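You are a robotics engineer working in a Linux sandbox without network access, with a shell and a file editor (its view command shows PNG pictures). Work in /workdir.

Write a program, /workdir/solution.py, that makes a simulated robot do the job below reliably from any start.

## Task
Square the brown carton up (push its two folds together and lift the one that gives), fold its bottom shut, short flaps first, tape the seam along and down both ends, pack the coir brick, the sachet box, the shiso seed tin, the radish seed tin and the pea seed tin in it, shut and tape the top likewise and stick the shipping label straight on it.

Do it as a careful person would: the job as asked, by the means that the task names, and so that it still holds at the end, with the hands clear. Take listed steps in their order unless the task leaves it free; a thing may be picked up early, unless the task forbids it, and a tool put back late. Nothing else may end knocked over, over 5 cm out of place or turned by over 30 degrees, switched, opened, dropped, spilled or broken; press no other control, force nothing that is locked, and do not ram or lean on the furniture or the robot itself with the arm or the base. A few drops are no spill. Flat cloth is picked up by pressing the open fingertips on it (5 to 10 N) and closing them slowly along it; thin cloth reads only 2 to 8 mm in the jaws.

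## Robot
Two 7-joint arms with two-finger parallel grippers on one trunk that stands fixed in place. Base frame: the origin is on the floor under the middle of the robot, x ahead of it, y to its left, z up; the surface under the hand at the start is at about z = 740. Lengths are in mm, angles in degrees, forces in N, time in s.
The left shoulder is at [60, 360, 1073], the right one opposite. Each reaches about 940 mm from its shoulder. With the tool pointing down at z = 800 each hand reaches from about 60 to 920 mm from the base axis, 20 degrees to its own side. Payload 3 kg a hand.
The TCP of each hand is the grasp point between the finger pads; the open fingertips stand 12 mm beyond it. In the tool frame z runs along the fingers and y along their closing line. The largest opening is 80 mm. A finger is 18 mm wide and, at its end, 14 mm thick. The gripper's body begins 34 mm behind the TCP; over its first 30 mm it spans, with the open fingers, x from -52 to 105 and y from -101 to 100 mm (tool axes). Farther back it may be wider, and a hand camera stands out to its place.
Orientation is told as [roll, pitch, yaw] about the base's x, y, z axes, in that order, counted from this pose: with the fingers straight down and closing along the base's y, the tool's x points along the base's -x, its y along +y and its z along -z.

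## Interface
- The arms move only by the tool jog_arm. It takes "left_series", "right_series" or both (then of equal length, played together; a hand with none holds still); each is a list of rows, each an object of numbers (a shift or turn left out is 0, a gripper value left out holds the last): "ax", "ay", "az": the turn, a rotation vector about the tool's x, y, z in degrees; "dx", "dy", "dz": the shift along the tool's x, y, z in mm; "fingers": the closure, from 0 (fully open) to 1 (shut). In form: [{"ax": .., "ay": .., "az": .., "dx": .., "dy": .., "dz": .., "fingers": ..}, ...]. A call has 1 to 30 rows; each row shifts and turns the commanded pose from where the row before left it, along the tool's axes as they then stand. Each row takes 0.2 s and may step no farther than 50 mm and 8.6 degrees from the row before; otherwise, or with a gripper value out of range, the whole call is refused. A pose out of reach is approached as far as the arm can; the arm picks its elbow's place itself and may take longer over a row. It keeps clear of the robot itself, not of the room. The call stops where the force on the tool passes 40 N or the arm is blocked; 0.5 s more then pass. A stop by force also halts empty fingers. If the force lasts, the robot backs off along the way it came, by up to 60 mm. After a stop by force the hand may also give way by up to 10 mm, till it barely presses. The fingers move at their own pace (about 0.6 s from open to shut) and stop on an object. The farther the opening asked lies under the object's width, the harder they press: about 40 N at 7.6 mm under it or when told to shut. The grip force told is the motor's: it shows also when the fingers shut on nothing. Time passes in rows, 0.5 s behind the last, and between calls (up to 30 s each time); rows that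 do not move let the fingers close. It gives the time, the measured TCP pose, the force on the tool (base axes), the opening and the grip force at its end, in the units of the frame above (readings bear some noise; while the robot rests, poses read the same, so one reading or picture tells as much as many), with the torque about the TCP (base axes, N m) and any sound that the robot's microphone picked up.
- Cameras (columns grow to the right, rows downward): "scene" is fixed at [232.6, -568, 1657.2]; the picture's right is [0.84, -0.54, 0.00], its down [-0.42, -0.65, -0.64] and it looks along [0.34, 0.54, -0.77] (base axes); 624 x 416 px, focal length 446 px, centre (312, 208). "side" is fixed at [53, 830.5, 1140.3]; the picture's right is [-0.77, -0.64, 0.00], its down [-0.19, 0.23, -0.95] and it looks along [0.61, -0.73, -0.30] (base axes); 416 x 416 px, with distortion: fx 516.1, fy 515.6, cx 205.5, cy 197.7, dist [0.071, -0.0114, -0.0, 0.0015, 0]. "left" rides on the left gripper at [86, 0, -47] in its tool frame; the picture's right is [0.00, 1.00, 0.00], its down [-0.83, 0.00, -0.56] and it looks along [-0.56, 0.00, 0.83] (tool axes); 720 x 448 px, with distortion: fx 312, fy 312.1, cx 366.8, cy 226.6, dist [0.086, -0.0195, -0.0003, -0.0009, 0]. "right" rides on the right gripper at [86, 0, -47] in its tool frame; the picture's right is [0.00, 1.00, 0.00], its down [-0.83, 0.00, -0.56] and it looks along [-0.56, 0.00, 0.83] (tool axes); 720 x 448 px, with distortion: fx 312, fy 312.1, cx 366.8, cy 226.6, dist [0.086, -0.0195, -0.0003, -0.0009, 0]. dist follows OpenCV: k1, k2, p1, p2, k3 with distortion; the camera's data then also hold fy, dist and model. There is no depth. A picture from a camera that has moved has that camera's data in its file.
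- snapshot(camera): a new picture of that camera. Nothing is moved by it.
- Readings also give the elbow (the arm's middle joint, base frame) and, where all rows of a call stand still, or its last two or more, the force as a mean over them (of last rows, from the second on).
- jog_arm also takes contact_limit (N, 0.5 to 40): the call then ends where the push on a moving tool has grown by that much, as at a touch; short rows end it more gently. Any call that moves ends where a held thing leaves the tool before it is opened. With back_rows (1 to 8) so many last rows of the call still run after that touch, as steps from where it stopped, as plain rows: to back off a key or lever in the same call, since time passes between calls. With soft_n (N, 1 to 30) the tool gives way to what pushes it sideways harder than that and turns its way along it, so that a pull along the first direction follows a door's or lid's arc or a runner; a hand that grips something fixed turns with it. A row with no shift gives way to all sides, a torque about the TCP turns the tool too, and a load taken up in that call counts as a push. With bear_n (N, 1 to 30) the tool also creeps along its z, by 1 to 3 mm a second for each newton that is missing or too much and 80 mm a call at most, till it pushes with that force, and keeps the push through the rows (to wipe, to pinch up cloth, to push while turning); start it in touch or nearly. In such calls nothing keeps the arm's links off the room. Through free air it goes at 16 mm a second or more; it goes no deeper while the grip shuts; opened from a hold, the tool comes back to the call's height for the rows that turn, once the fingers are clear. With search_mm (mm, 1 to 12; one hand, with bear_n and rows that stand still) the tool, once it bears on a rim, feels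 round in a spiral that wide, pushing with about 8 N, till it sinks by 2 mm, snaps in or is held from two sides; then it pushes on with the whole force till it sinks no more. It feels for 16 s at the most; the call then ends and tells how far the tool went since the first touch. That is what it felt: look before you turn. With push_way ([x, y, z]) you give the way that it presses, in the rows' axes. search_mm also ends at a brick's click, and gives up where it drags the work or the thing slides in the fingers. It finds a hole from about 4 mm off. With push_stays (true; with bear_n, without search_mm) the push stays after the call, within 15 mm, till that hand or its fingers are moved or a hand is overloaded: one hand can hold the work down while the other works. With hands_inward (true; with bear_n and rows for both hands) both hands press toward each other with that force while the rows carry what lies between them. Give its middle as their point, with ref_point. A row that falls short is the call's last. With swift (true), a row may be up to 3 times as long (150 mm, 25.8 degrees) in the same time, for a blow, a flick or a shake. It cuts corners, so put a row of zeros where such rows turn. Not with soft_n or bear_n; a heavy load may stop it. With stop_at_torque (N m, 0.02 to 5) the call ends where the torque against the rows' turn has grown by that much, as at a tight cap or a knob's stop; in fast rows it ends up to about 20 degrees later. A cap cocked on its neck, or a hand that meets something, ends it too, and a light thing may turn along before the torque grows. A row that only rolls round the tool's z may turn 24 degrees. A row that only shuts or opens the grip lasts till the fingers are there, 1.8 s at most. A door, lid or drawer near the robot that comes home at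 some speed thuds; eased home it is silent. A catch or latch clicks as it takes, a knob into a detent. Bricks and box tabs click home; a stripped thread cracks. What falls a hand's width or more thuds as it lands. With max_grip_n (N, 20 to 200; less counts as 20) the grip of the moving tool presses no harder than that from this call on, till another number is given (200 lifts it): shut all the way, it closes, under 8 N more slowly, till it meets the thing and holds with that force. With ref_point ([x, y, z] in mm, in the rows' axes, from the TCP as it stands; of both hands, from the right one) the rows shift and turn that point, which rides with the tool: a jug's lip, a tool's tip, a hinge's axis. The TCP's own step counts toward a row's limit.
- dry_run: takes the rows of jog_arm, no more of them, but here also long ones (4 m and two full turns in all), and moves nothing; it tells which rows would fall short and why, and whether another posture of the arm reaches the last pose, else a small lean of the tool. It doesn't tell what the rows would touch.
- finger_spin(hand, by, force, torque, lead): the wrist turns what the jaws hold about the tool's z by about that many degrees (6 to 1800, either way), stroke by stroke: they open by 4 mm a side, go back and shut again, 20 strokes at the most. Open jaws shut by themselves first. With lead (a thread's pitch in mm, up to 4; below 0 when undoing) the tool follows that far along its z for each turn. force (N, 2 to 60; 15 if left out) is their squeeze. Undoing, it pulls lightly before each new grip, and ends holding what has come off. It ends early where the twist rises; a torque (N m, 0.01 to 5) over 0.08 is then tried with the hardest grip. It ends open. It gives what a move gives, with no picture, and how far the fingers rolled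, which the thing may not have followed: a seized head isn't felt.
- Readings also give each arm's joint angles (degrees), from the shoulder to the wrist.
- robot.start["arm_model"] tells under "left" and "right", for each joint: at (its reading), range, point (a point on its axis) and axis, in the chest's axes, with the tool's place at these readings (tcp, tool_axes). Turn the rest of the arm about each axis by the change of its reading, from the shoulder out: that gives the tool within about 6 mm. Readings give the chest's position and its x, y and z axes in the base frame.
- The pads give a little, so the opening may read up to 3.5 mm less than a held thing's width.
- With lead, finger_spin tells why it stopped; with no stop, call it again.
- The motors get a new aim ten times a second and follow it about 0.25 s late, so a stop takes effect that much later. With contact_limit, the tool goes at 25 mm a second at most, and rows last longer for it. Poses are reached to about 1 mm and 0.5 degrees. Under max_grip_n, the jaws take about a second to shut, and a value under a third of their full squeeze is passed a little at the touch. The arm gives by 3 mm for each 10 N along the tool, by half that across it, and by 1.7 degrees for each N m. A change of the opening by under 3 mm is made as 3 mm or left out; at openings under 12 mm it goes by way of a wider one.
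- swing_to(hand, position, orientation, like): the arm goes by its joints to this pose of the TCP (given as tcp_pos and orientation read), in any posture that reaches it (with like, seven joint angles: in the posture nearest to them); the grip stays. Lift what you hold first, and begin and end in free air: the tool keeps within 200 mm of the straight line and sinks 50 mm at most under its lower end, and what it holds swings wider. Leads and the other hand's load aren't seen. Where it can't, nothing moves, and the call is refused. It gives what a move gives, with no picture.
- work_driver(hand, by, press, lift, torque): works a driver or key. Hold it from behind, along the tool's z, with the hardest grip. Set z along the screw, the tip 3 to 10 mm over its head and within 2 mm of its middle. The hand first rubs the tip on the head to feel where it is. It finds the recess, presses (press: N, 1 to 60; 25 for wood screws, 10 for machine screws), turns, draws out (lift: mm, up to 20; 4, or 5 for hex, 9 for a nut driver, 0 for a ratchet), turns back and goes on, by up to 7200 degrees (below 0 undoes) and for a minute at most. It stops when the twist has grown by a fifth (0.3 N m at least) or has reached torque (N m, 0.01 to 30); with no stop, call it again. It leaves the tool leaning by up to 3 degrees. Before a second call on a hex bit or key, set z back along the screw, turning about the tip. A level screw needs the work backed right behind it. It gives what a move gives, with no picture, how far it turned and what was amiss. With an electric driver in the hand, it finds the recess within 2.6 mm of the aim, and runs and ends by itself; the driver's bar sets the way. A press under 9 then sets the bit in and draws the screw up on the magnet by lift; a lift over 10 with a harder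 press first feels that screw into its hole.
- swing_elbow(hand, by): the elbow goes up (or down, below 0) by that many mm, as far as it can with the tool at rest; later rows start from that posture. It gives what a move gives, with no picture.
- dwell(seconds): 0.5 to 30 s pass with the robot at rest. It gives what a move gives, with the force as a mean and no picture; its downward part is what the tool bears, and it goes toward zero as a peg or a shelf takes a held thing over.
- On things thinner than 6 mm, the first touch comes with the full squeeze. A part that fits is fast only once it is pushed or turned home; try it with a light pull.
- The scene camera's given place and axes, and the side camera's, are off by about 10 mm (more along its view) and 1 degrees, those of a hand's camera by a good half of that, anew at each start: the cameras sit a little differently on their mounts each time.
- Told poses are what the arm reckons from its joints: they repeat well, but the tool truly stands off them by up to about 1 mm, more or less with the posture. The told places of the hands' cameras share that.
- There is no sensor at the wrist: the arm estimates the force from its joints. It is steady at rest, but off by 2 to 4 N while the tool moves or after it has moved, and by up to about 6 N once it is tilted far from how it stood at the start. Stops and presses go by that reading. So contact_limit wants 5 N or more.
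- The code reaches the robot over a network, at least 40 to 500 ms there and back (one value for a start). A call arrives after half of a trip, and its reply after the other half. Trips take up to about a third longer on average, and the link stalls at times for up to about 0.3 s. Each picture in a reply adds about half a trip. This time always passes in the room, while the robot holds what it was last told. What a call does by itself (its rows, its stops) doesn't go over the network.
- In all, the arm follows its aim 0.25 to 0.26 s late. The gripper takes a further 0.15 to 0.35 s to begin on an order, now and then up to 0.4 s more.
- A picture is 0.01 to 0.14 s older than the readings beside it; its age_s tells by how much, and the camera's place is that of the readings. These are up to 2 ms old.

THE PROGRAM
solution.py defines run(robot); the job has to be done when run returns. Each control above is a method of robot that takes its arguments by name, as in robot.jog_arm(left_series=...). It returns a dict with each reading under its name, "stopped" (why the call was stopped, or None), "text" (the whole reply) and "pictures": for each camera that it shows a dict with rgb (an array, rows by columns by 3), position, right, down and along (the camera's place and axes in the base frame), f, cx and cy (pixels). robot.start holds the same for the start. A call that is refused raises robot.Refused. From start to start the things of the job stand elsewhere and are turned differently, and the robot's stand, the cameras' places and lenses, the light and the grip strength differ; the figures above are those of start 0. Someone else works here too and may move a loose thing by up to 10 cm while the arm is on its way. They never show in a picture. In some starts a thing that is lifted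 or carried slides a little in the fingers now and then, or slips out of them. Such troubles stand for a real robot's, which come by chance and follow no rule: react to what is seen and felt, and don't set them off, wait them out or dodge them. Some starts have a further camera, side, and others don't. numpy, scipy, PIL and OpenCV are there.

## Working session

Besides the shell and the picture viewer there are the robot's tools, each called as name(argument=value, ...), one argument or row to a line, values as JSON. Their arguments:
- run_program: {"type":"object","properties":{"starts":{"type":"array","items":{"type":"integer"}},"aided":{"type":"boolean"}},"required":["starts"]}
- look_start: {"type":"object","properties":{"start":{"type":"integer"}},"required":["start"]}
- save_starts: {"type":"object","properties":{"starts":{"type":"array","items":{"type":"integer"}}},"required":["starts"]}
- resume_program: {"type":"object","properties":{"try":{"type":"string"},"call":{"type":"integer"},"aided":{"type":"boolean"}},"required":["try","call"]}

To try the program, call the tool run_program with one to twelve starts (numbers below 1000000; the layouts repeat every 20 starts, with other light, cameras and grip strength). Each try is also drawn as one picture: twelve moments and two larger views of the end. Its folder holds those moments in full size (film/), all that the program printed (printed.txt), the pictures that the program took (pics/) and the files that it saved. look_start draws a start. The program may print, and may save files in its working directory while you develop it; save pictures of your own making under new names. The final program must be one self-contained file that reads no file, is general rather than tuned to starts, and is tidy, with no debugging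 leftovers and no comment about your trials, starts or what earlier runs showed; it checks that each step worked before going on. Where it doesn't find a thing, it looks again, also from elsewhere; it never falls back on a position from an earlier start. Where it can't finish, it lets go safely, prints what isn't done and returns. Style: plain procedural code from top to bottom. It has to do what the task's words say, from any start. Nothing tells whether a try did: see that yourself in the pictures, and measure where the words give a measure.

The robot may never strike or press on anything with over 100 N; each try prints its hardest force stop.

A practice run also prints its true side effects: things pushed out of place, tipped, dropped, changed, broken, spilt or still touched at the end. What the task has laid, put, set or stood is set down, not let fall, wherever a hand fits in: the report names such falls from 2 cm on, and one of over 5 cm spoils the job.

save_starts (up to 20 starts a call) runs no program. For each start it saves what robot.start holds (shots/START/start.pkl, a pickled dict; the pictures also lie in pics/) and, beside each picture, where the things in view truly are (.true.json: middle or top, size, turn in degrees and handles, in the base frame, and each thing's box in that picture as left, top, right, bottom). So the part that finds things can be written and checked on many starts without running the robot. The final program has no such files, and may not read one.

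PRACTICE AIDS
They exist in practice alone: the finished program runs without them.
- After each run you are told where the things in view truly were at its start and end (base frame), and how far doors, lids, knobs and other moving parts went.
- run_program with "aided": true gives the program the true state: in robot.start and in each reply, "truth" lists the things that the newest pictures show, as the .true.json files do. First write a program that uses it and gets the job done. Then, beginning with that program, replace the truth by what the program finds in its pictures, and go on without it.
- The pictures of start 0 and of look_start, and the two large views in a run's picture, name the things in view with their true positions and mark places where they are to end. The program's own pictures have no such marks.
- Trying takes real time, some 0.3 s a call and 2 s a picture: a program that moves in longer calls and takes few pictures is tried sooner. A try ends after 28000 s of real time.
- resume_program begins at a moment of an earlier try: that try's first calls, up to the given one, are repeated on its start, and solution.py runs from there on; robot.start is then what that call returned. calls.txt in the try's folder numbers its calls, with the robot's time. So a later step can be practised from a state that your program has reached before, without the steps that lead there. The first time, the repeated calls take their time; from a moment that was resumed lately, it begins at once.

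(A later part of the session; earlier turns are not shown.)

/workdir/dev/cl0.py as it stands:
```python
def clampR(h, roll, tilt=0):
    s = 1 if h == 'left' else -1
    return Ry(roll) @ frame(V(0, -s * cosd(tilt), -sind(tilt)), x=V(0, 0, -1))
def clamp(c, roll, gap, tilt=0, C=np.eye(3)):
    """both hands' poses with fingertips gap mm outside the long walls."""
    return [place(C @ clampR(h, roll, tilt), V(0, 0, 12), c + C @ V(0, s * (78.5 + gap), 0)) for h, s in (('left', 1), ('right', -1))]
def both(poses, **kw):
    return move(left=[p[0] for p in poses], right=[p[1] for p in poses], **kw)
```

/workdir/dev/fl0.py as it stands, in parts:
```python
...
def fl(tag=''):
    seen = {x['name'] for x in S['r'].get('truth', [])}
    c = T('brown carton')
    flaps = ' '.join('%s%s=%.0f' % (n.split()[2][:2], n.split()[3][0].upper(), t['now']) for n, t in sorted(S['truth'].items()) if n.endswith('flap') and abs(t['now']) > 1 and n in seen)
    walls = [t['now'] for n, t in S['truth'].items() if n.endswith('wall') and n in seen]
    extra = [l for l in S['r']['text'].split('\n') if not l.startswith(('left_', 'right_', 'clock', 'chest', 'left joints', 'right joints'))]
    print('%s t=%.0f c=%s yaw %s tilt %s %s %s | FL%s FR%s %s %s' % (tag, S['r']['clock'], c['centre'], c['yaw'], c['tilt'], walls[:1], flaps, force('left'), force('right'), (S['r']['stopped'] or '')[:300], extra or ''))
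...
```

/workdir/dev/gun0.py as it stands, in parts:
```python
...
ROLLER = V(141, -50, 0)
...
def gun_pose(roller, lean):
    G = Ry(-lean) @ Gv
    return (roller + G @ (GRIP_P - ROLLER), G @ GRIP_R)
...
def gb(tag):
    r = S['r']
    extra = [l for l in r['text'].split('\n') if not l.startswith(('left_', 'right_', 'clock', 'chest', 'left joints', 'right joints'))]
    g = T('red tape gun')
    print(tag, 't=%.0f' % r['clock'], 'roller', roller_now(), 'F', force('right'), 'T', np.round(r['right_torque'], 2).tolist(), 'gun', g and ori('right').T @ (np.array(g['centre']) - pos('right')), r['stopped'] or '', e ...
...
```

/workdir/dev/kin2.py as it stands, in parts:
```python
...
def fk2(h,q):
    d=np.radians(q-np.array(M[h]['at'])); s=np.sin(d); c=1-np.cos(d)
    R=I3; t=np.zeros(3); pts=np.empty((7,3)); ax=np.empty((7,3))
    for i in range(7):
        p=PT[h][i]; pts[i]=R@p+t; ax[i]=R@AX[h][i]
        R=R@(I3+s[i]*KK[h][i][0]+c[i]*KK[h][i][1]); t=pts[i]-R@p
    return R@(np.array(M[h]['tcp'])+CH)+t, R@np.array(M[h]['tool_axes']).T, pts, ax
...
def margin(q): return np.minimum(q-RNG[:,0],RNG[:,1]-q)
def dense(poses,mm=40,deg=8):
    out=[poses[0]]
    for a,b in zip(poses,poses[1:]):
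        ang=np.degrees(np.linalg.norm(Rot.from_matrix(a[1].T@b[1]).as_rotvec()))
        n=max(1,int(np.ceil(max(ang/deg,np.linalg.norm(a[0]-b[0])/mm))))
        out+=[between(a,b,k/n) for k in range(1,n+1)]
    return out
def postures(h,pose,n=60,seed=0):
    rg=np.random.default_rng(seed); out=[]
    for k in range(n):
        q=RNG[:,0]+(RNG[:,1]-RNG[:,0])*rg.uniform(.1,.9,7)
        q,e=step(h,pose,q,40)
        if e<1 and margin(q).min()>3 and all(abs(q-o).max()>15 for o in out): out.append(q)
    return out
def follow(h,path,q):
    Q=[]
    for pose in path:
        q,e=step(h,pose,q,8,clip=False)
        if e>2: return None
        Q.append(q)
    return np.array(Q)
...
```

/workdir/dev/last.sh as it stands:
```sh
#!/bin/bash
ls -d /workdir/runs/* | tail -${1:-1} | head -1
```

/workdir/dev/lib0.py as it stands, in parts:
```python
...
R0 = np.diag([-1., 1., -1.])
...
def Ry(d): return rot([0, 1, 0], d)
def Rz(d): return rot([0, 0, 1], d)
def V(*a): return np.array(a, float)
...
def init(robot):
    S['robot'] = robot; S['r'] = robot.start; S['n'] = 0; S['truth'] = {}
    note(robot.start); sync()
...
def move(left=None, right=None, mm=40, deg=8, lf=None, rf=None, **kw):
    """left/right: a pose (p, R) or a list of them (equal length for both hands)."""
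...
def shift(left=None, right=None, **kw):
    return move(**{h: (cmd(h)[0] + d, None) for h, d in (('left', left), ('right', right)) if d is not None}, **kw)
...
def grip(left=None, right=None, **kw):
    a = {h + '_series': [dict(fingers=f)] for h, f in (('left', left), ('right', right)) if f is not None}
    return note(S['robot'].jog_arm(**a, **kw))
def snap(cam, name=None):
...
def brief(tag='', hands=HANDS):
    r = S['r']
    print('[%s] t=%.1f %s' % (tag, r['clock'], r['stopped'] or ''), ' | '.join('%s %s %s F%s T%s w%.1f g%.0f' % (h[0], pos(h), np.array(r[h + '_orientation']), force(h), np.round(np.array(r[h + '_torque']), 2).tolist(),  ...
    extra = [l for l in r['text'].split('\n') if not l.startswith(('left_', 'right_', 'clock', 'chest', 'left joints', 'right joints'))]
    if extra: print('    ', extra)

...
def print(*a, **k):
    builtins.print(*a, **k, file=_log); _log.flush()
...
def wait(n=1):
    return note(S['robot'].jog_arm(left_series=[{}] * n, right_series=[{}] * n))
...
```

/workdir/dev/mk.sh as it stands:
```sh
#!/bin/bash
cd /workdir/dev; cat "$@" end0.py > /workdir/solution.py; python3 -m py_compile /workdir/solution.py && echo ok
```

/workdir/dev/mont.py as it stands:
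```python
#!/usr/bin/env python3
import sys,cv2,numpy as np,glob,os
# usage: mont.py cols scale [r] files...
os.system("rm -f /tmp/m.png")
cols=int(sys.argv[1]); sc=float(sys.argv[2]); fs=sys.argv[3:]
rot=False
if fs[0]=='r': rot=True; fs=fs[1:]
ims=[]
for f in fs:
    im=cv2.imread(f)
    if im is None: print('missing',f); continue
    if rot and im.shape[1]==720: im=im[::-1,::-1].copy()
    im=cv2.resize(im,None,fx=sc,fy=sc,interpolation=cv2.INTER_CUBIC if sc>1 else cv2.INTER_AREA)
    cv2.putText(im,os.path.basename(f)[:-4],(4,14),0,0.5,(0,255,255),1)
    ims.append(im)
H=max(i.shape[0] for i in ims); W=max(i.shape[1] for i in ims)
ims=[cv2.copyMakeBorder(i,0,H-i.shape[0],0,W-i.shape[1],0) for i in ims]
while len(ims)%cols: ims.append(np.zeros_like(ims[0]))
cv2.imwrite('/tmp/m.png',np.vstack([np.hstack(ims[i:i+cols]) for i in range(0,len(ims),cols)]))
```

View /tmp/m.png

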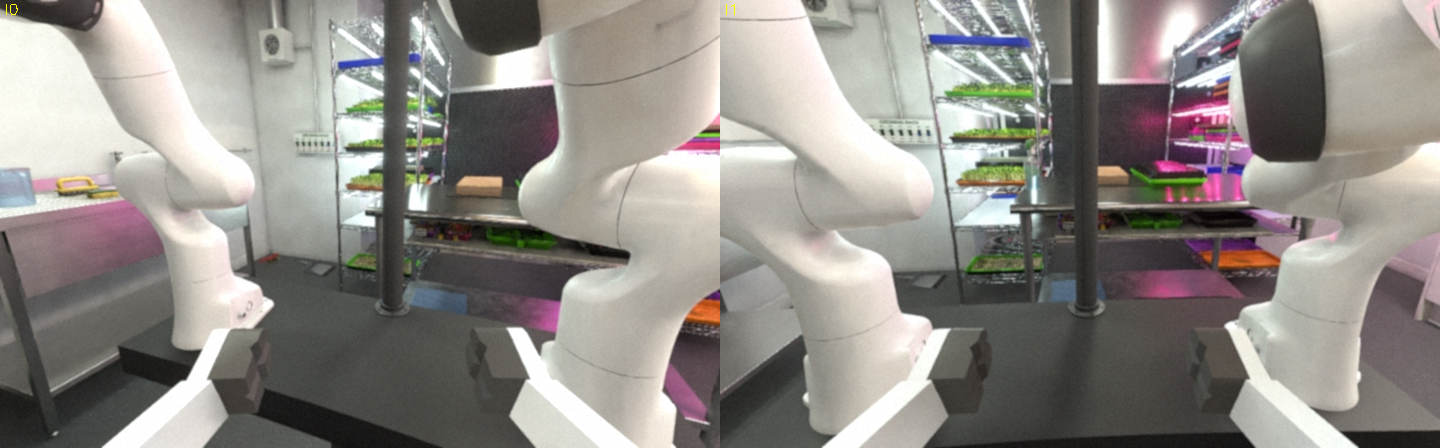

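```bash
cd /workdir/dev; cat >> kin2.py <<'EOF'
def clear(h,q):
    p,R,pts,ax=fk2(h,q)
    P=np.vstack([pts[1]+(pts[3]-pts[1])*t for t in (.5,1)]+[pts[3]+(pts[4]-pts[3])*t for t in (.25,.5,.75,1)]+[pts[6],p-R[:,2]*110])
    s=1 if h=='right' else -1
    mast=np.hypot(P[:,0]+150,P[:,1])-25-85
    col=np.linalg.norm(P-np.column_stack([P[:,0]*0+60,P[:,0]*0+360*s,np.minimum(P[:,2],1100)]),axis=1)-120-75
    table=P[:,2]-790-60
    return min(mast.min(),col.min(),table.min())
def best(h,poses,n=60,top=1):
    path=dense(poses); res=[]
    for q in postures(h,path[0],n):
        Q=follow(h,path,q)
        if Q is None: continue
        m=np.array([margin(x) for x in Q]).min(0)
        cl=min(clear(h,x) for x in Q[::2].tolist()+[Q[-1]]) if m.min()>-5 else 0
        res.append((min(m.min(),cl/2),int(m.argmin())+1 if m.min()<cl/2 else 0,Q,abs(np.diff(Q,axis=0)).max()))
    res.sort(key=lambda r:-r[0])
    return res[:top]
EOF
cat > k2.py <<'EOF'
from kin2 import *
exec(open('gun0.py').read())
def gp(g,o,psi,x,z,lean):
    G=Rz(psi)@Ry(-lean)@Gv
    return (V(*o,0)+Rz(psi)@V(x,0,z)+G@(V(g[0],-18,0)-ROLLER), G@Ry(-g[1])@Rz(g[2])@R0)
from multiprocessing import Pool
def job(a):
    g,psi=a; s='g %s psi %d: '%(g,psi); ms=[]
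    for o in ((480,-60),(480,40),(600,110),(570,-80)):
      for top in (919,847):
        P=[gp(g,o,psi,*a) for a in ((126,top-45,-45),(126,top,-45),(100,top+12,-10),(-60,top+12,10),(-114,top+12,30),(-126,top-10,48),(-126,top-55,48))]
        r=best('right',P,40)
        s+=' %3.0f/j%d'%r[0][:2] if r else '   --  '
    return s+(' %s %s'%(r[0][2][0],r[0][2][-1]) if r else '')
with Pool(2) as p:
    for s in p.map(job,[(g,psi) for g in ((-62,26,180),(-38,0,180),(-38,0,0),(-90,-20,180),(-90,-20,0),(-90,45,180)) for psi in (0,-15,-30,-45,-60,-75,-90)]): print(s)
EOF
export OMP_NUM_THREADS=1; time python3 k2.py
```

```text
g (-62, 26, 180) psi 0:   -6/j4  -8/j7   4/j5   --     --     --     --     --  
g (-62, 26, 180) psi -15:    4/j5 -12/j5   6/j2  -7/j5   --     --     5/j5   --  
g (-62, 26, 180) psi -30:   16/j2   3/j5  -7/j0 -12/j2  -3/j0  -9/j0   8/j2  -5/j5 [-149.  -69.  122.   76.  124.  101.  -71.] [ -19.  -90.  104.  148.  169.   28. -125.]
g (-62, 26, 180) psi -45:    4/j0  -6/j0   3/j2   3/j7  -2/j0  -5/j0  -3/j0  -5/j0 [-141.  -58.  122.  100.  124.   94.  -78.] [ -33.  -88.  105.  127.  152.    8. -107.]
g (-62, 26, 180) psi -60:   -5/j2  14/j6   9/j2  11/j2  22/j6   4/j2   4/j6   2/j0 [-136.  -44.  122.  120.  126.   83.  -85.] [ -56.  -75.  115.  102.  142.  -19. -108.]
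g (-62, 26, 180) psi -75:   14/j7   9/j5   9/j0 -10/j0  -2/j2  -1/j2  17/j2   9/j2 [ -87.   90.   70.  121. -139.    2.   87.] [  11.   51.   62.  110. -124.   93.   76.]
g (-62, 26, 180) psi -90:    8/j4 -153/j5   --     --     --     --     5/j2 -99/j5 [  -2.    5.   -6.  150.  146.   50. -117.] [  31.   49.   39.   89.  255.   89. -284.]
g (-38, 0, 180) psi 0:   -5/j4  -9/j4   0/j7   4/j1   --     --     4/j7   2/j4 [ -9.  93.  59.  31.  32.  72. -64.] [ -83.   90.   73.  169.   33.    5. -188.]
g (-38, 0, 180) psi -15:   -3/j4 -15/j5 -11/j7 -15/j7  -1/j7   --     3/j4   4/j4 [-150.  -71.  135.   73.  138.   97.  -78.] [ -56.  -30.  101.  168.  156.   98. -199.]
g (-38, 0, 180) psi -30:  -23/j5 -21/j5 -22/j5 -27/j5 -20/j7 -19/j7 -13/j7 -16/j7 [ 32.  59. -42.  95. 139.  92. -87.] [ 101.   12.  -50.  159.  172.   78. -217.]
g (-38, 0, 180) psi -45:  -25/j5 -42/j5 -49/j5 -46/j5 -41/j5 -39/j5 -23/j5 -27/j5 [   4.   39.   -8.  110.  130.   73. -108.] [  40.   14.   16.  147.  190.   72. -235.]
g (-38, 0, 180) psi -60:  -18/j5 -52/j7 -63/j5 -36/j5 -68/j7 -62/j7 -44/j5 -47/j5 [   4.   30.  -10.  127.  144.   73. -118.] [  44.   22.   15.  134.  209.   71. -244.]
g (-38, 0, 180) psi -75:  -80/j5 -29/j5   --   -19/j5   --     --   -64/j5 -41/j5 [ -93.  -90.  112.  142. -158.   73.  -59.] [ -59. -109.  100.   94. -203.  -12.  -95.]
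g (-38, 0, 180) psi -90:  -15/j5 -11/j2 -68/j7 -63/j7 -87/j7 -83/j7   --   -10/j2 [  92.   65.  -67.  153. -153.   64.  -82.] [  96.  109.  -96.   58. -167.  -38. -131.]
g (-38, 0, 0) psi 0:   -5/j4  -3/j4   9/j4  12/j4   --     --     5/j7   5/j7 [ 13.  88. -30.  27. 122.  91. 114.] [ 58.   6. -41. 164. 107.  90. -36.]
g (-38, 0, 0) psi -15:   -0/j4   1/j4  -2/j5  -4/j5   9/j7   --     8/j4  12/j1 [ 152.  -74. -129.   72.   57.   52.   97.] [ 125.  -41. -102.  160.  127.   52.  -64.]
g (-38, 0, 0) psi -30:  -21/j5 -21/j5 -27/j5 -23/j5 -16/j5  -9/j5  -3/j5  -4/j5 [ -6.  49.   6.  91. 110.  69.  80.] [ 16.   9.  31. 158. 166.  75. -49.]
g (-38, 0, 0) psi -45:  -25/j5 -41/j5 -36/j5 -38/j5 -35/j5 -31/j5 -25/j5 -23/j5 [ 124.  -68. -116.  106.   97.   30.   54.] [ 170.  -30. -120.  148.  181.   74.  -74.]
g (-38, 0, 0) psi -60:  -43/j5 -46/j5 -43/j5 -53/j5 -46/j5 -43/j1 -46/j5 -38/j5 [ 112.  -63. -115.  120.  125.   35.   27.] [ 182.  -37. -125.  136.  198.   80.  -82.]
g (-38, 0, 0) psi -75:  -63/j5 -44/j5   --   -35/j5   --     --   -54/j5 -50/j5 [ 105.  -52. -117.  138.  146.   53.   15.] [ 190.  -44. -129.  123.  210.   86.  -89.]
g (-38, 0, 0) psi -90:  -49/j5 -26/j2   6/j4   6/j4  19/j5  17/j5   --   -21/j2 [  82.   47.  -65.  154. -159.   71.   83.] [  93.  120. -119.   62. -131.  -43.   30.]
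g (-90, -20, 180) psi 0:   -5/j4  -8/j4   1/j4   4/j4   --     --     6/j4   5/j4 [-12.  92.  66.  39.  47.  59. -74.] [ -82.   79.   73.  166.   38.   35. -192.]
g (-90, -20, 180) psi -15:   -3/j4 -16/j7  -8/j7 -11/j7   4/j5   --    -2/j7  -8/j7 [-152.  -68.  143.   74.  152.   90.  -82.] [ -85.  -16.  119.  165.  130.  110. -215.]
g (-90, -20, 180) psi -30:  -11/j5  -3/j0 -18/j7 -23/j7 -17/j7 -21/j7  -1/j5 -11/j7 [-150.  -57.  143.   95.  157.   89.  -91.] [ -90.  -14.  139.  160.  157.   98. -217.]
g (-90, -20, 180) psi -45:  -26/j5 -28/j7 -24/j2 -29/j2 -33/j2 -28/j2 -19/j7 -24/j7 [  -2.   39.   -1.  111.  147.   79. -116.] [  32.   17.   21.  148.  171.   87. -233.]
g (-90, -20, 180) psi -60:  -24/j2 -28/j2 -11/j2  -7/j0   0/j5   5/j7 -22/j2 -29/j2 [-105.  -94.  109.  126. -146.   73.  -61.] [ -36. -128.   96.  120. -144.   19. -136.]
g (-90, -20, 180) psi -75:  -11/j2  -9/j0 -18/j2 -19/j7 -36/j7 -34/j7 -19/j2  -2/j0 [  70.   56.  -61.  141. -153.   80.  -93.] [ 125.   87.  -79.  111. -121.   30. -197.]
g (-90, -20, 180) psi -90:    --   -32/j7 -53/j7 -48/j7 -75/j7 -79/j7 -20/j7 -23/j7 [  82.   51.  -63.  152. -136.   73. -102.] [ 110.   76.  -72.   99. -101.   33. -231.]
g (-90, -20, 0) psi 0:   -5/j4  -2/j4   8/j4  13/j4   --     --     8/j4  11/j4 [  9.  80.  -3.  38. 116.  79. 104.] [ 12.  10.   0. 160.  90. 103. -39.]
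g (-90, -20, 0) psi -15:    3/j4   4/j4  14/j4  16/j4  21/j2   --    10/j4  14/j4 [-32.  84.  66.  70.  65.  43.  84.] [-63.  80.  77. 159.  93.  28. -60.]
g (-90, -20, 0) psi -30:    6/j5   9/j2 -11/j5   3/j5   8/j5  15/j5  17/j4  17/j4 [-42.  71.  59.  88.  98.  44.  60.] [-31.  34.  67. 156. 135.  75. -65.]
g (-90, -20, 0) psi -45:  -24/j5  -2/j1 -21/j5 -15/j5  -9/j5  -4/j5  -1/j5   8/j2 [ 116.  -91. -101.  103.  105.   26.   28.] [ 155.  -55. -112.  145.  149.   71.  -88.]
g (-90, -20, 0) psi -60:  -42/j5  -5/j0 -35/j5  -7/j0 -19/j5   4/j5 -22/j5  -9/j0 [  66.   71.  -64.  128. -160.   83.  102.] [ 140.  100.  -79.  125. -137.   35.   15.]
g (-90, -20, 0) psi -75:  -14/j2  -1/j5   1/j0  12/j0  11/j5  18/j5 -23/j2  -4/j0 [  73.   60.  -63.  141. -151.   78.   91.] [ 126.   93.  -82.  110. -120.   24.  -13.]
g (-90, -20, 0) psi -90:    --     4/j4   7/j4   9/j4  25/j2   9/j5   9/j5  18/j4 [  80.   47.  -62.  153. -137.   76.   76.] [ 109.   73.  -69.   99. -103.   36.  -51.]
g (-90, 45, 180) psi 0:    --     --     --     --     --     --     --     --  
g (-90, 45, 180) psi -15:    8/j4  12/j5  16/j6   9/j2   --     --     --     --  
g (-90, 45, 180) psi -30:   22/j4  20/j4  22/j0  20/j2   --     --    21/j0  10/j6 [ 153.  -83. -110.   44.  -10.   78.  -39.] [-26. -65.  88. 158. -33. -23.  42.]
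g (-90, 45, 180) psi -45:   25/j4  19/j4  -3/j0  -3/j0  31/j0  27/j0  34/j4  29/j4 [ 131.  -64. -119.   87.   11.   50.  -43.] [-46. -23. 108. 134. -84.  30.  78.]
g (-90, 45, 180) psi -60:   25/j4  23/j4   0/j0  -8/j2  24/j0  21/j0  37/j4  31/j6 [ 20.  34. -36. 107.  90.  73. -75.] [  16.   35.   59.  116. -100.   81.   72.]
g (-90, 45, 180) psi -75:   22/j2  16/j4  -1/j0  -6/j0   --     --    34/j4  30/j4 [  92.  -69. -105.  134.  -27.    8.   -6.] [ 64.  35.   0.  94. -70.  70.  66.]
g (-90, 45, 180) psi -90:    9/j2  12/j4   --     --     --     --    26/j2  22/j6 [ -99.   67.   69.  138. -112.   -0.   78.] [ 36.  60.  45.  65. -95. 101.  63.]
real	0m29.246s
user	0m50.518s
sys	0m0.050s
```

```bash
cd /workdir; grep -h -o "g [0-9.]* q" runs/0*_start12/log.txt runs/015_start3/log.txt | sort | uniq -c | sort -k3 -n | tail -3; cat > dev/e30.py <<'EOF'
def run(robot):
    init(robot)
    for n in (30, 40, 60, 100, 199, 200):
        grip(right=1, max_grip_n=n); wait(4); brief('max %d' % n, ['right'])
    for f in (0.74, 0.78, 0.82, 0.9, 1):
        grip(right=f); wait(4); brief('f %.2f' % f, ['right'])
    shift(left=V(0,0,150))
    grip(left=1); wait(4); brief('left', ['left'])
EOF
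cd dev; ./mk.sh lib0.py cl0.py fl0.py gun0.py e30.py
```

```text
      5 g 0.0 q
      1 g 23.1 q
ok
```

resume_program(
  try="036_start16",
  call=12,
)

```text
start 16: the program ran to its end; ended at 68 s after 25 calls; force stops 0; side effects: kit gun is still touched; picture: runs/041_start16/film.png
truly, at the start (base frame, mm): brown carton middle [560.0, 105.0, 742.0], turned -90.0 degrees; coir brick middle [514.0, 429.0, 763.0], turned 44.0 degrees; brown carton inside top [515.0, 105.0, 818.0], turned -90.0 degrees; sachet box middle [606.0, 323.0, 761.0], turned 37.0 degrees; shiso seed tin middle [691.0, 368.0, 766.0], turned 33.0 degrees; radish seed tin middle [631.0, 438.0, 766.0], turned 43.0 degrees; pea seed tin middle [571.0, 507.0, 766.0], turned 53.0 degrees; shipping label middle [622.0, -400.0, 815.0], turned -90.0 degrees; brown carton back bottom flap middle [471.0, -45.0, 751.0], turned to 0.0 degrees (shut 90.0, open 0.0); brown carton right bottom flap middle [475.0, -80.0, 744.0], turned to -0.0 degrees (shut 90.0, open 0.0); brown carton back wall middle [560.0, -45.0, 751.0], turned to 178.0 degrees (shut 90.0, open 0.0); brown carton right wall middle [560.0, -80.0, 744.0], turned to 2.0 degrees (shut 90.0, open 0.0); picking board middle [595.0, 406.0, 743.0], turned 41.0 degrees; brown carton back top flap middle [649.0, -45.0, 751.0], turned to 0.0 degrees (shut 90.0, open 0.0); brown carton right top flap middle [645.0, -80.0, 744.0], turned to -0.0 degrees (shut 90.0, open 0.0); brown carton front bottom flap middle [471.0, 105.0, 742.0], turned to 0.0 degrees (shut 90.0, open 0.0)
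truly, at the end (base frame, mm): brown carton middle [560.0, 105.0, 742.0], turned -90.0 degrees; coir brick middle [514.0, 429.0, 763.0], turned 44.0 degrees; brown carton inside top [516.0, 105.0, 818.0], turned -90.0 degrees; sachet box middle [606.0, 323.0, 761.0], turned 37.0 degrees; shiso seed tin middle [691.0, 368.0, 766.0], turned 33.0 degrees; radish seed tin middle [631.0, 438.0, 766.0], turned 43.0 degrees; pea seed tin middle [571.0, 507.0, 766.0], turned 53.0 degrees; shipping label middle [622.0, -400.0, 815.0], turned -90.0 degrees; red tape gun middle [708.0, -112.0, 990.0], turned 156.0 degrees; brown carton left wall middle [560.0, 140.0, 748.0], turned to 2.0 degrees (shut 90.0, open 0.0); brown carton left bottom flap middle [475.0, 140.0, 748.0], turned to 0.0 degrees (shut 90.0, open 0.0); brown carton left top flap middle [645.0, 140.0, 748.0], turned to 0.0 degrees (shut 90.0, open 0.0); brown carton front bottom flap middle [472.0, 105.0, 742.0], turned to 0.0 degrees (shut 90.0, open 0.0); brown carton front top flap middle [649.0, 105.0, 742.0], turned to 0.0 degrees (shut 90.0, open 0.0); picking board middle [595.0, 406.0, 743.0], turned 41.0 degrees; brown carton back wall middle [560.0, -45.0, 751.0], turned to 178.0 degrees (shut 90.0, open 0.0)
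truly, parts that move: brown carton back bottom flap turns from 90 (shut) to 0 (open) degrees: 0 at the start, 0 to 0 on the way, 0 at the end; brown carton right bottom flap turns from 90 (shut) to 0 (open) degrees: -0 at the start, -0 to -0 on the way, -0 at the end; brown carton back wall turns from 90 (shut) to 0 (open) degrees: 178 at the start, 178 to 178 on the way, 178 at the end; brown carton right wall turns from 90 (shut) to 0 (open) degrees: 2 at the start, 2 to 2 on the way, 2 at the end; brown carton back top flap turns from 90 (shut) to 0 (open) degrees: 0 at the start, 0 to 0 on the way, 0 at the end; brown carton right top flap turns from 90 (shut) to 0 (open) degrees: -0 at the start, -0 to -0 on the way, -0 at the end; brown carton front bottom flap turns from 90 (shut) to 0 (open) degrees: 0 at the start, 0 to 0 on the way, 0 at the end; brown carton left wall turns from 90 (shut) to 0 (open) degrees: 2 at the start, 2 to 2 on the way, 2 at the end
```

```bash
cd /workdir/dev; d=$(./last.sh); cut -c1-230 $d/log.txt | head -28
```

```text
[max 30] t=32.3  r [ 692.2 -110.8 1052.9] [ -0.7 -64.1  90.7] F[-0.9  0.2 -1.9] T[-0.1, 0.22, -0.19] w21.9 g20
[max 40] t=35.0  r [ 692.2 -110.9 1052.8] [ -0.7 -64.1  90.7] F[-1.   0.1 -2. ] T[-0.09, 0.21, -0.2] w21.9 g20
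[max 60] t=37.8  r [ 692.2 -110.9 1052.9] [ -0.7 -64.1  90.7] F[-1.   0.2 -1.9] T[-0.1, 0.22, -0.2] w21.9 g20
[max 100] t=40.6  r [ 692.2 -110.8 1052.8] [ -0.7 -64.1  90.7] F[-1.   0.2 -2. ] T[-0.09, 0.21, -0.2] w21.9 g20
[max 199] t=43.4  r [ 692.2 -110.9 1052.8] [ -0.7 -64.1  90.7] F[-1.1  0.3 -2. ] T[-0.09, 0.2, -0.2] w21.9 g20
[max 200] t=46.1  r [ 692.2 -110.8 1052.8] [ -0.7 -64.1  90.7] F[-1.1  0.  -1.9] T[-0.09, 0.21, -0.2] w21.9 g20
[f 0.74] t=49.4  r [ 692.4 -111.3 1053.2] [ -0.4 -64.1  90.4] F[-1.1  0.3 -2.6] T[-0.06, 0.2, -0.24] w21.9 g4
[f 0.78] t=52.5  r [ 692.2 -111.2 1052.6] [ -0.1 -64.1  90.1] F[-0.5  0.  -2.1] T[-0.09, 0.23, -0.17] w21.9 g16
[f 0.82] t=55.8  r [ 692.1 -110.9 1053. ] [  0.3 -64.   89.8] F[-0.1 -0.2 -2.2] T[-0.09, 0.26, -0.13] w21.9 g20
[f 0.90] t=58.5  r [ 692.1 -110.9 1053. ] [  0.3 -64.   89.8] F[-0.1 -0.2 -2.3] T[-0.09, 0.26, -0.13] w21.9 g20
[f 1.00] t=61.3  r [ 692.1 -110.9 1053. ] [  0.2 -64.   89.8] F[-0.2 -0.1 -2.2] T[-0.1, 0.26, -0.14] w21.9 g20
[left] t=67.5  l [560.6 192.2 908.7] [  0.  -25.1 -89.9] F[ 0.5 -0.8  0.5] T[0.29, -0.11, -0.06] w0.0 g15
```

```bash
cd /workdir; cat > dev/e31.py <<'EOF'
def run(robot):
    init(robot); snap('side'); fl('start')
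    o = V(554, 90, 0); top = 918.75
    def at(x, press, lean=0, mm=3):
        move(right=gun_pose(o + V(x, 0, top + 12 - press), lean), mm=mm, deg=4); gb('x %d p %.1f l %d' % (x, press, lean))
    at(135, -15, mm=15); at(100, -5, mm=10); wait(2); gb('free')
    x = 100
    for p in (0, 0.7, 1.4, 2.1, 2.8, 3.5):
        at(x, p); x -= 22; at(x, p, mm=11)
    snap('scene', 'c0')
    for l in (-15, -25, -32, -38, -42): at(x, 3, l)
    for p in (-3, -8, -15, -25, -40, -60, -80, -100, -130): at(x, p, -42)
    snap('scene', 'c1'); fl()
EOF
cd dev; ./mk.sh lib0.py cl0.py fl0.py gun0.py e31.py
```

```text
ok
```

resume_program(
  try="029_start16",
  call=162,
  aided=true,
)

```text
start 16: the program ran to its end; ended at 332 s after 32 calls; force stops 0; side effects: kit carton back bottom is still touched; kit carton front bottom is still touched; kit gun is still touched; picture: runs/042_start16/film.png
truly, at the start (base frame, mm): brown carton middle [560.0, 105.0, 742.0], turned -90.0 degrees; coir brick middle [514.0, 429.0, 763.0], turned 44.0 degrees; brown carton inside top [515.0, 105.0, 818.0], turned -90.0 degrees; sachet box middle [606.0, 323.0, 761.0], turned 37.0 degrees; shiso seed tin middle [691.0, 368.0, 766.0], turned 33.0 degrees; radish seed tin middle [631.0, 438.0, 766.0], turned 43.0 degrees; pea seed tin middle [571.0, 507.0, 766.0], turned 53.0 degrees; shipping label middle [622.0, -400.0, 815.0], turned -90.0 degrees; brown carton back bottom flap middle [471.0, -45.0, 751.0], turned to 0.0 degrees (shut 90.0, open 0.0); brown carton right bottom flap middle [475.0, -80.0, 744.0], turned to -0.0 degrees (shut 90.0, open 0.0); brown carton back wall middle [560.0, -45.0, 751.0], turned to 178.0 degrees (shut 90.0, open 0.0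); brown carton right wall middle [560.0, -80.0, 744.0], turned to 2.0 degrees (shut 90.0, open 0.0); picking board middle [595.0, 406.0, 743.0], turned 41.0 degrees; brown carton back top flap middle [649.0, -45.0, 751.0], turned to 0.0 degrees (shut 90.0, open 0.0); brown carton right top flap middle [645.0, -80.0, 744.0], turned to -0.0 degrees (shut 90.0, open 0.0); brown carton front bottom flap middle [471.0, 105.0, 742.0], turned to 0.0 degrees (shut 90.0, open 0.0)
truly, at the end (base frame, mm): brown carton middle [557.0, 167.0, 866.0], turned -180.0 degrees; coir brick middle [514.0, 429.0, 763.0], turned 44.0 degrees; brown carton inside top [557.0, 90.0, 911.0], turned -180.0 degrees; sachet box middle [606.0, 323.0, 761.0], turned 37.0 degrees; shiso seed tin middle [691.0, 368.0, 766.0], turned 33.0 degrees; radish seed tin middle [631.0, 438.0, 766.0], turned 43.0 degrees; pea seed tin middle [571.0, 507.0, 766.0], turned 53.0 degrees; shipping label middle [622.0, -400.0, 815.0], turned -90.0 degrees; brown carton right bottom flap middle [480.0, 89.0, 912.0], turned to 91.4 degrees (shut 90.0, open 0.0); brown carton back bottom flap middle [551.0, 52.0, 917.0], turned to 90.3 degrees (shut 90.0, open 0.0); brown carton right wall middle [442.0, 90.0, 866.0], turned to 87.4 degrees (shut 90.0, open 0.0); brown carton front bottom flap middle [557.0, 129.0, 917.0], turned to 90.3 degrees (shut 90.0, open 0.0); red tape gun middle [656.0, 93.0, 1133.0], turned 179.0 degrees; brown carton back wall middle [551.0, 13.0, 866.0], turned to 92.6 degrees (shut 90.0, open 0.0); brown carton left bottom flap middle [628.0, 92.0, 913.0], turned to 90.5 degrees (shut 90.0, open 0.0); brown carton right top flap middle [443.0, 90.0, 781.0], turned to 1.2 degrees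 (shut 90.0, open 0.0)
truly, parts that move: brown carton back bottom flap turns from 90 (shut) to 0 (open) degrees: 0 at the start, 0 to 90.4 on the way, 90.3 at the end; brown carton right bottom flap turns from 90 (shut) to 0 (open) degrees: -0 at the start, -0 to 91.4 on the way, 91.4 at the end; brown carton back wall turns from 90 (shut) to 0 (open) degrees: 178 at the start, 92.6 to 178 on the way, 92.6 at the end; brown carton right wall turns from 90 (shut) to 0 (open) degrees: 2 at the start, 2 to 87.4 on the way, 87.4 at the end; brown carton back top flap turns from 90 (shut) to 0 (open) degrees: 0 at the start, 0 to 0 on the way, 0 at the end; brown carton right top flap turns from 90 (shut) to 0 (open) degrees: -0 at the start, -0 to 1.2 on the way, 1.2 at the end; brown carton front bottom flap turns from 90 (shut) to 0 (open) degrees: 0 at the start, 0 to 90.3 on the way, 90.3 at the end; brown carton left bottom flap turns from 90 (shut) to 0 (open) degrees: 90.5 at the start, 90.5 to 90.5 on the way, 90.5 at the end
```

```bash
cd /workdir/dev; d=$(./last.sh); cut -c1-200 $d/log.txt | head -40;  ./mont.py 2 1.2 $d/c0.png $d/c1.png
```

```text
start t=278 c=[557.0, 167.0, 866.0] yaw -180.0 tilt 90 [87.4] baB=90 frB=90 leB=90 riB=91 riT=1 | FL[ 0.2 -0.1 16.6] FR[-0.3  0.7 -1.3]  
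x 135 p -15.0 l 0 t=281 roller [689.2  89.6 945.7] F [-0.5  1.8 -3. ] T [-0.19, 0.19, -0.08] gun [ 53.7 -17.2  28.7]  
x 100 p -5.0 l 0 t=282 roller [653.6  89.8 935.6] F [ 0.1  1.5 -2.4] T [-0.15, 0.26, -0.06] gun [ 53.4 -17.4  28.7]  
free t=284 roller [653.5  89.9 935.6] F [ 0.   1.7 -2.4] T [-0.15, 0.26, -0.07] gun [ 53.5 -17.5  28.6]  
x 100 p 0.0 l 0 t=285 roller [653.4  90.8 931.3] F [ 0.3  1.6 -1.2] T [-0.32, 0.27, 0.03] gun [ 53.2 -16.6  28.5]  
x 78 p 0.0 l 0 t=286 roller [631.6  90.1 930.6] F [ 0.5  1.  -3. ] T [-0.06, 0.36, -0.15] gun [ 53.3 -17.4  29. ]  
x 78 p 0.7 l 0 t=287 roller [631.6  90.5 930.6] F [ 0.4  1.  -2.9] T [-0.06, 0.35, -0.17] gun [ 53.3 -17.4  28.9]  
x 56 p 0.7 l 0 t=288 roller [610.1  90.1 929.9] F [-0.6  1.1 -1.5] T [-0.28, 0.23, -0.19] gun [ 53.8 -16.9  28.5]  
x 56 p 1.4 l 0 t=290 roller [609.9  90.4 930. ] F [-0.9  1.1 -1.2] T [-0.31, 0.22, -0.2] gun [ 54.1 -17.1  28.3]  
x 34 p 1.4 l 0 t=291 roller [587.6  89.6 929.5] F [0.1 0.  0.3] T [-0.21, 0.27, -0.05] gun [ 53.4 -17.4  28.5]  
x 34 p 2.1 l 0 t=292 roller [587.3  90.3 929.5] F [0.1 0.5 0.7] T [-0.09, 0.24, -0.1] gun [ 53.6 -16.5  28.2]  
x 12 p 2.1 l 0 t=294 roller [565.   89.8 929.6] F [0.4 0.1 5.3] T [-0.12, 0.24, 0.04] gun [ 53.4 -17.6  28.3]  ['heard: rip']
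x 12 p 2.8 l 0 t=295 roller [564.9  89.8 929.5] F [ 0.4 -0.3  5.1] T [-0.08, 0.27, 0.04] gun [ 53.5 -16.9  28.3]  
x -10 p 2.8 l 0 t=296 roller [543.6  89.5 929.5] F [ 0.4 -0.8  4.4] T [-0.13, 0.3, 0.05] gun [ 53.4 -17.2  28.4]  ['heard: rip']
x -10 p 3.5 l 0 t=297 roller [543.5  89.5 929.5] F [ 0.6 -0.9  4.3] T [-0.06, 0.31, 0.05] gun [ 53.4 -17.3  28.4]  
x -32 p 3.5 l 0 t=298 roller [522.2  89.9 929.5] F [1.5 0.1 8.5] T [-0.3, 0.44, 0.1] gun [ 53.4 -16.6  28.4]  ['heard: rip']
x -32 p 3.0 l -15 t=303 roller [519.4  90.2 928.9] F [-0.6  0.3  1.6] T [-0.25, 0.57, 0.03] gun [ 53.2 -17.   28.8]  
x -32 p 3.0 l -25 t=306 roller [522.6  89.9 928.5] F [0.  0.3 2. ] T [-0.33, 0.45, -0.07] gun [ 53.8 -17.4  28.2]  
x -32 p 3.0 l -32 t=309 roller [521.8  90.2 928.4] F [ 0.2  0.3 -0.8] T [-0.05, 0.31, 0.1] gun [ 53.7 -17.2  28.2]  
x -32 p 3.0 l -38 t=312 roller [521.7  90.2 928.5] F [-1.  -1.   2.8] T [-0.28, 0.56, -0.12] gun [ 54.2 -17.4  28.2]  ['heard: rip']
x -32 p 3.0 l -42 t=314 roller [521.9  91.  932. ] F [-0.4 -0.1 11. ] T [-0.11, 0.55, -0.34] gun [ 54.4 -17.3  28.2]  
x -32 p -3.0 l -42 t=315 roller [523.1  90.8 931.8] F [-1.  -0.6 -0.6] T [-0.11, 0.21, -0.22] gun [ 53.9 -16.8  28. ]  
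x -32 p -8.0 l -42 t=316 roller [523.4  91.4 936.2] F [-0.9 -1.4 -1.8] T [-0.11, 0.02, -0.3] gun [ 53.7 -17.1  28.2]  
x -32 p -15.0 l -42 t=318 roller [521.8  90.6 946.1] F [-0.7 -1.1 -2.1] T [-0.15, -0.05, -0.28] gun [ 54.2 -16.9  28.3]  
x -32 p -25.0 l -42 t=320 roller [522.3  90.8 956.3] F [-0.3  0.2 -3.5] T [0.07, -0.12, -0.18] gun [ 54.  -17.1  28. ]  
x -32 p -40.0 l -42 t=322 roller [521.7  90.6 971.1] F [-1.1 -0.5 -3. ] T [0.04, -0.17, -0.15] gun [ 53.4 -17.4  27.9]  
x -32 p -60.0 l -42 t=324 roller [524.3  91.  989.3] F [ 2.5 -0.7 -4.3] T [-0.09, -0.51, -0.08] gun [ 53.9 -18.2  27.9]  
x -32 p -80.0 l -42 t=326 roller [ 521.9   91.5 1011.4] F [ 0.2  0.2 -3.6] T [0.08, 0.03, -0.07] gun [ 53.1 -19.5  27.9]  
x -32 p -100.0 l -42 t=328 roller [ 521.4   91.5 1031.2] F [-0.3  0.2 -3.3] T [0.01, 0.03, -0.16] gun [ 54.  -19.8  28.3]  ['heard: snap']
x -32 p -130.0 l -42 t=331 roller [ 522.6   91.6 1061.4] F [-0.8 -0.2 -2.9] T [0.11, -0.05, -0.29] gun [ 53.6 -19.1  28. ]  
 t=331 c=[557.0, 167.0, 866.0] yaw -180.0 tilt 90 [87.4] baB=90 frB=90 leB=90 riB=91 riT=1 | FL[ 0.8 -0.4 16.8] FR[-0.8 -0.2 -2.9]  
```

```bash
cd /workdir/dev; cat > k2.py <<'EOF'
from kin2 import *
exec(open('gun0.py').read())
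def gp(g,o,psi,x,z,lean):
    G=Rz(psi)@Ry(-lean)@Gv
    return (V(*o,0)+Rz(psi)@V(x,0,z)+G@(V(g[0],-18,0)-ROLLER), G@Ry(-g[1])@Rz(g[2])@R0)
from multiprocessing import Pool
def job(a):
    g,psi=a; s='g %s psi %d: '%(g,psi); ms=[]
    for o in ((480,-60),(480,20),(570,100),(570,-80)):
      for top in (919,847):
        P=[gp(g,o,psi,*a) for a in ((126,top-35,-58),(126,top,-58),(100,top+12,-20),(-60,top+12,10),(-114,top+12,40),(-126,top-10,60),(-126,top-55,60))]
        r=best('right',P,50)
        s+=' %3.0f/j%d'%r[0][:2] if r else '   --  '
    return s+(' %s %s'%(r[0][2][0],r[0][2][-1]) if r else '')
with Pool(2) as p:
    for s in p.map(job,[(g,psi) for g in ((-44,26,180),(-44,26,0),(-44,34,180),(-44,34,0),(-95,45,180)) for psi in (-30,-45,-55,-65,-75,-90)]): print(s)
EOF
export OMP_NUM_THREADS=1; time python3 k2.py
```

```text
g (-44, 26, 180) psi -30:    7/j5  -0/j5  -9/j0  -6/j2 -15/j0 -14/j0   1/j5 -14/j5 [-155.  -77.  126.   66.  128.  104.  -60.] [ -16. -100.  111.  142.  178.   19. -130.]
g (-44, 26, 180) psi -45:    5/j0 -10/j0  -3/j0  -9/j2  -9/j0 -13/j2  -7/j0  -7/j0 [-148.  -64.  126.   94.  127.  100.  -68.] [ -34.  -97.  110.  121.  154.   -0. -110.]
g (-44, 26, 180) psi -55:   -4/j2  -9/j0   9/j0   8/j0  -6/j2 -18/j2   1/j0  -6/j2 [ 45.  70. -66. 111. 143. 105. -65.] [143. 105. -70. 124.  84.   6. -32.]
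g (-44, 26, 180) psi -65:   15/j6   6/j0   7/j0 -14/j2 -11/j2 -10/j2   3/j6  -2/j6 [-143.  -46.  128.  123.  130.   88.  -79.] [ -68.  -83.  119.   81.  149.  -35. -123.]
g (-44, 26, 180) psi -75:    3/j7 -14/j2 -12/j2 -100/j5  -3/j2 -103/j7  13/j2   4/j2 [ -85.   95.   65.  113. -140.   -8.   94.] [  19.   57.   57.  105. -127.   99.   68.]
g (-44, 26, 180) psi -90:  -115/j5 -108/j5 -114/j5 -95/j7   --     --   -14/j2 -96/j5 [ -16.   14.    4.  149.  141.   63. -109.] [  37.   58.   37.   80.  251.   95. -294.]
g (-44, 26, 0) psi -30:    3/j7  -3/j5  -8/j0  -6/j2 -62/j7   --     --   -49/j5 [  5.  64. -15.  64.  93.  86. 115.] [ 41.   7.  23. 154. 211.  62. -75.]
g (-44, 26, 0) psi -45:   -7/j0  -5/j0  -7/j0 -27/j5 -13/j5  -5/j6  -7/j0  -4/j0 [ 35.  67. -58.  95. 132. 103. 114.] [148. 100. -69. 123. 144.   1.  83.]
g (-44, 26, 0) psi -55:   -6/j6  -9/j6   9/j0   0/j0 -52/j1 -54/j1  -7/j0  -8/j0 [ 40.  62. -60. 110. 135. 100. 110.] [127.  79. -57. 111. 109. -23. 102.]
g (-44, 26, 0) psi -65:   13/j6   5/j0   7/j0 -35/j6 -58/j1 -74/j7   4/j6   3/j6 [ -63.   81.   54.   94. -128.  -30.  -82.] [  15.   49.   57.  118. -129.   93. -108.]
g (-44, 26, 0) psi -75:    9/j2 -28/j6   0/j0 -99/j5 -96/j5 -85/j5  12/j2   5/j2 [ -84.   94.   67.  112. -150.   -9.  -74.] [  22.   54.   53.  105. -123.   96. -111.]
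g (-44, 26, 0) psi -90:  -116/j5 -112/j5 -115/j5 -99/j5   --     --   -70/j7 -121/j5 [  97.  -39. -115.  145.  137.   41.   45.] [  71.   52.  -14.   80.  285.   71. -113.]
g (-44, 34, 180) psi -30:    8/j4   5/j2   3/j6 -10/j2 -12/j0 -11/j0   1/j1  -3/j2 [-160.  -81.  123.   54.  125.  107.  -56.] [ -16. -102.  113.  140.  154.   14. -104.]
g (-44, 34, 180) psi -45:   11/j0   1/j2  -4/j0  -4/j0   5/j2  -5/j2  -1/j0  -3/j0 [-149.  -67.  124.   88.  122.  104.  -65.] [-38. -85. 117. 125. 107.  -8. -69.]
g (-44, 34, 180) psi -55:   -0/j0  -4/j2 -10/j2  -8/j2   1/j0  -6/j2  -0/j5  -8/j6 [-147.  -57.  126.  105.  121.   98.  -71.] [-69. -63. 139. 102. 109. -40. -94.]
g (-44, 34, 180) psi -65:    3/j6   5/j6  -3/j0  -4/j0  10/j0   7/j0  -6/j2 -22/j6 [-144.  -48.  127.  119.  122.   91.  -76.] [ -87.  -68.  149.   74.  120.  -55. -114.]
g (-44, 34, 180) psi -75:   13/j3  13/j0  -6/j0  -6/j0   --     --     7/j6  10/j6 [ -74.   77.   55.  110. -123.  -23.   91.] [  25.   55.   51.   99. -115.   98.   67.]
g (-44, 34, 180) psi -90:    9/j2  -7/j2 -128/j5 -122/j5   --     --     3/j7 -13/j2 [ 73.  66. -73. 153. 160.  96. -60.] [104. 112. -99.  75.  43.  64.  14.]
g (-44, 34, 0) psi -30:  -16/j1   5/j2 -27/j7  -5/j7   --     --     --     --  
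g (-44, 34, 0) psi -45:    9/j7 -19/j0 -30/j7 -12/j6   3/j2  -9/j6  -4/j0  -6/j0 [-155.  -61.  133.   88.  114.   98.  112.] [-40. -84. 113. 116. 145. -11.  68.]
g (-44, 34, 0) psi -55:   -1/j0  -9/j6 -31/j5   3/j6 -62/j7 -65/j7  -5/j6  -7/j6 [-148.  -56.  128.  104.  119.   96.  109.] [-68. -64. 137. 102. 111. -39.  85.]
g (-44, 34, 0) psi -65:    3/j6   7/j6  -4/j0  -4/j0  10/j0  10/j0 -22/j6 -50/j7 [ 48.  66. -68. 121. 138. 105. 114.] [137. 120. -86. 113.  68.  39. 169.]
g (-44, 34, 0) psi -75:   18/j2  12/j0  -6/j0  -6/j0   --     --     1/j6  13/j6 [ -76.   81.   60.  107. -138.  -20.  -75.] [  27.   53.   48.   99. -112.   96. -112.]
g (-44, 34, 0) psi -90:   10/j2   4/j2 -127/j5 -117/j5   --     --     8/j2   4/j2 [-102.   95.   66.  132. -159.    5.  -68.] [  34.   66.   47.   73. -112.  104. -119.]
g (-95, 45, 180) psi -30:   18/j4  15/j2  13/j0  13/j0   --     --     --     --  
g (-95, 45, 180) psi -45:   16/j0  12/j2 -17/j3 -14/j2 -11/j0 -11/j0  33/j4  18/j2 [ 133.  -81. -113.   70.    1.   63.  -33.] [  44.   20.   32.  129. -100.   71.   75.]
g (-95, 45, 180) psi -55:    5/j0   5/j0 -16/j2 -12/j2  -5/j2  -8/j2  36/j4  32/j4 [ 128.  -59. -129.   92.   34.   52.  -50.] [  28.   39.   52.  115. -104.   90.   69.]
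g (-95, 45, 180) psi -65:   -4/j0  -4/j0 -13/j2  -8/j2   --     --    33/j0  31/j6 [ 108.  -63. -114.  112.   24.   34.  -45.] [ 40.  43.  39.  99. -96.  91.  66.]
g (-95, 45, 180) psi -75:   -5/j0  -6/j2 -17/j2 -16/j2   --     --    33/j4  29/j4 [  0.  26. -21. 122.  95.  70. -77.] [-71. -69. 117.  84. -15.  56.  37.]
g (-95, 45, 180) psi -90:   11/j0   4/j4   --     --     --     --     --     --  
real	0m26.169s
user	0m48.815s
sys	0m0.116s
```

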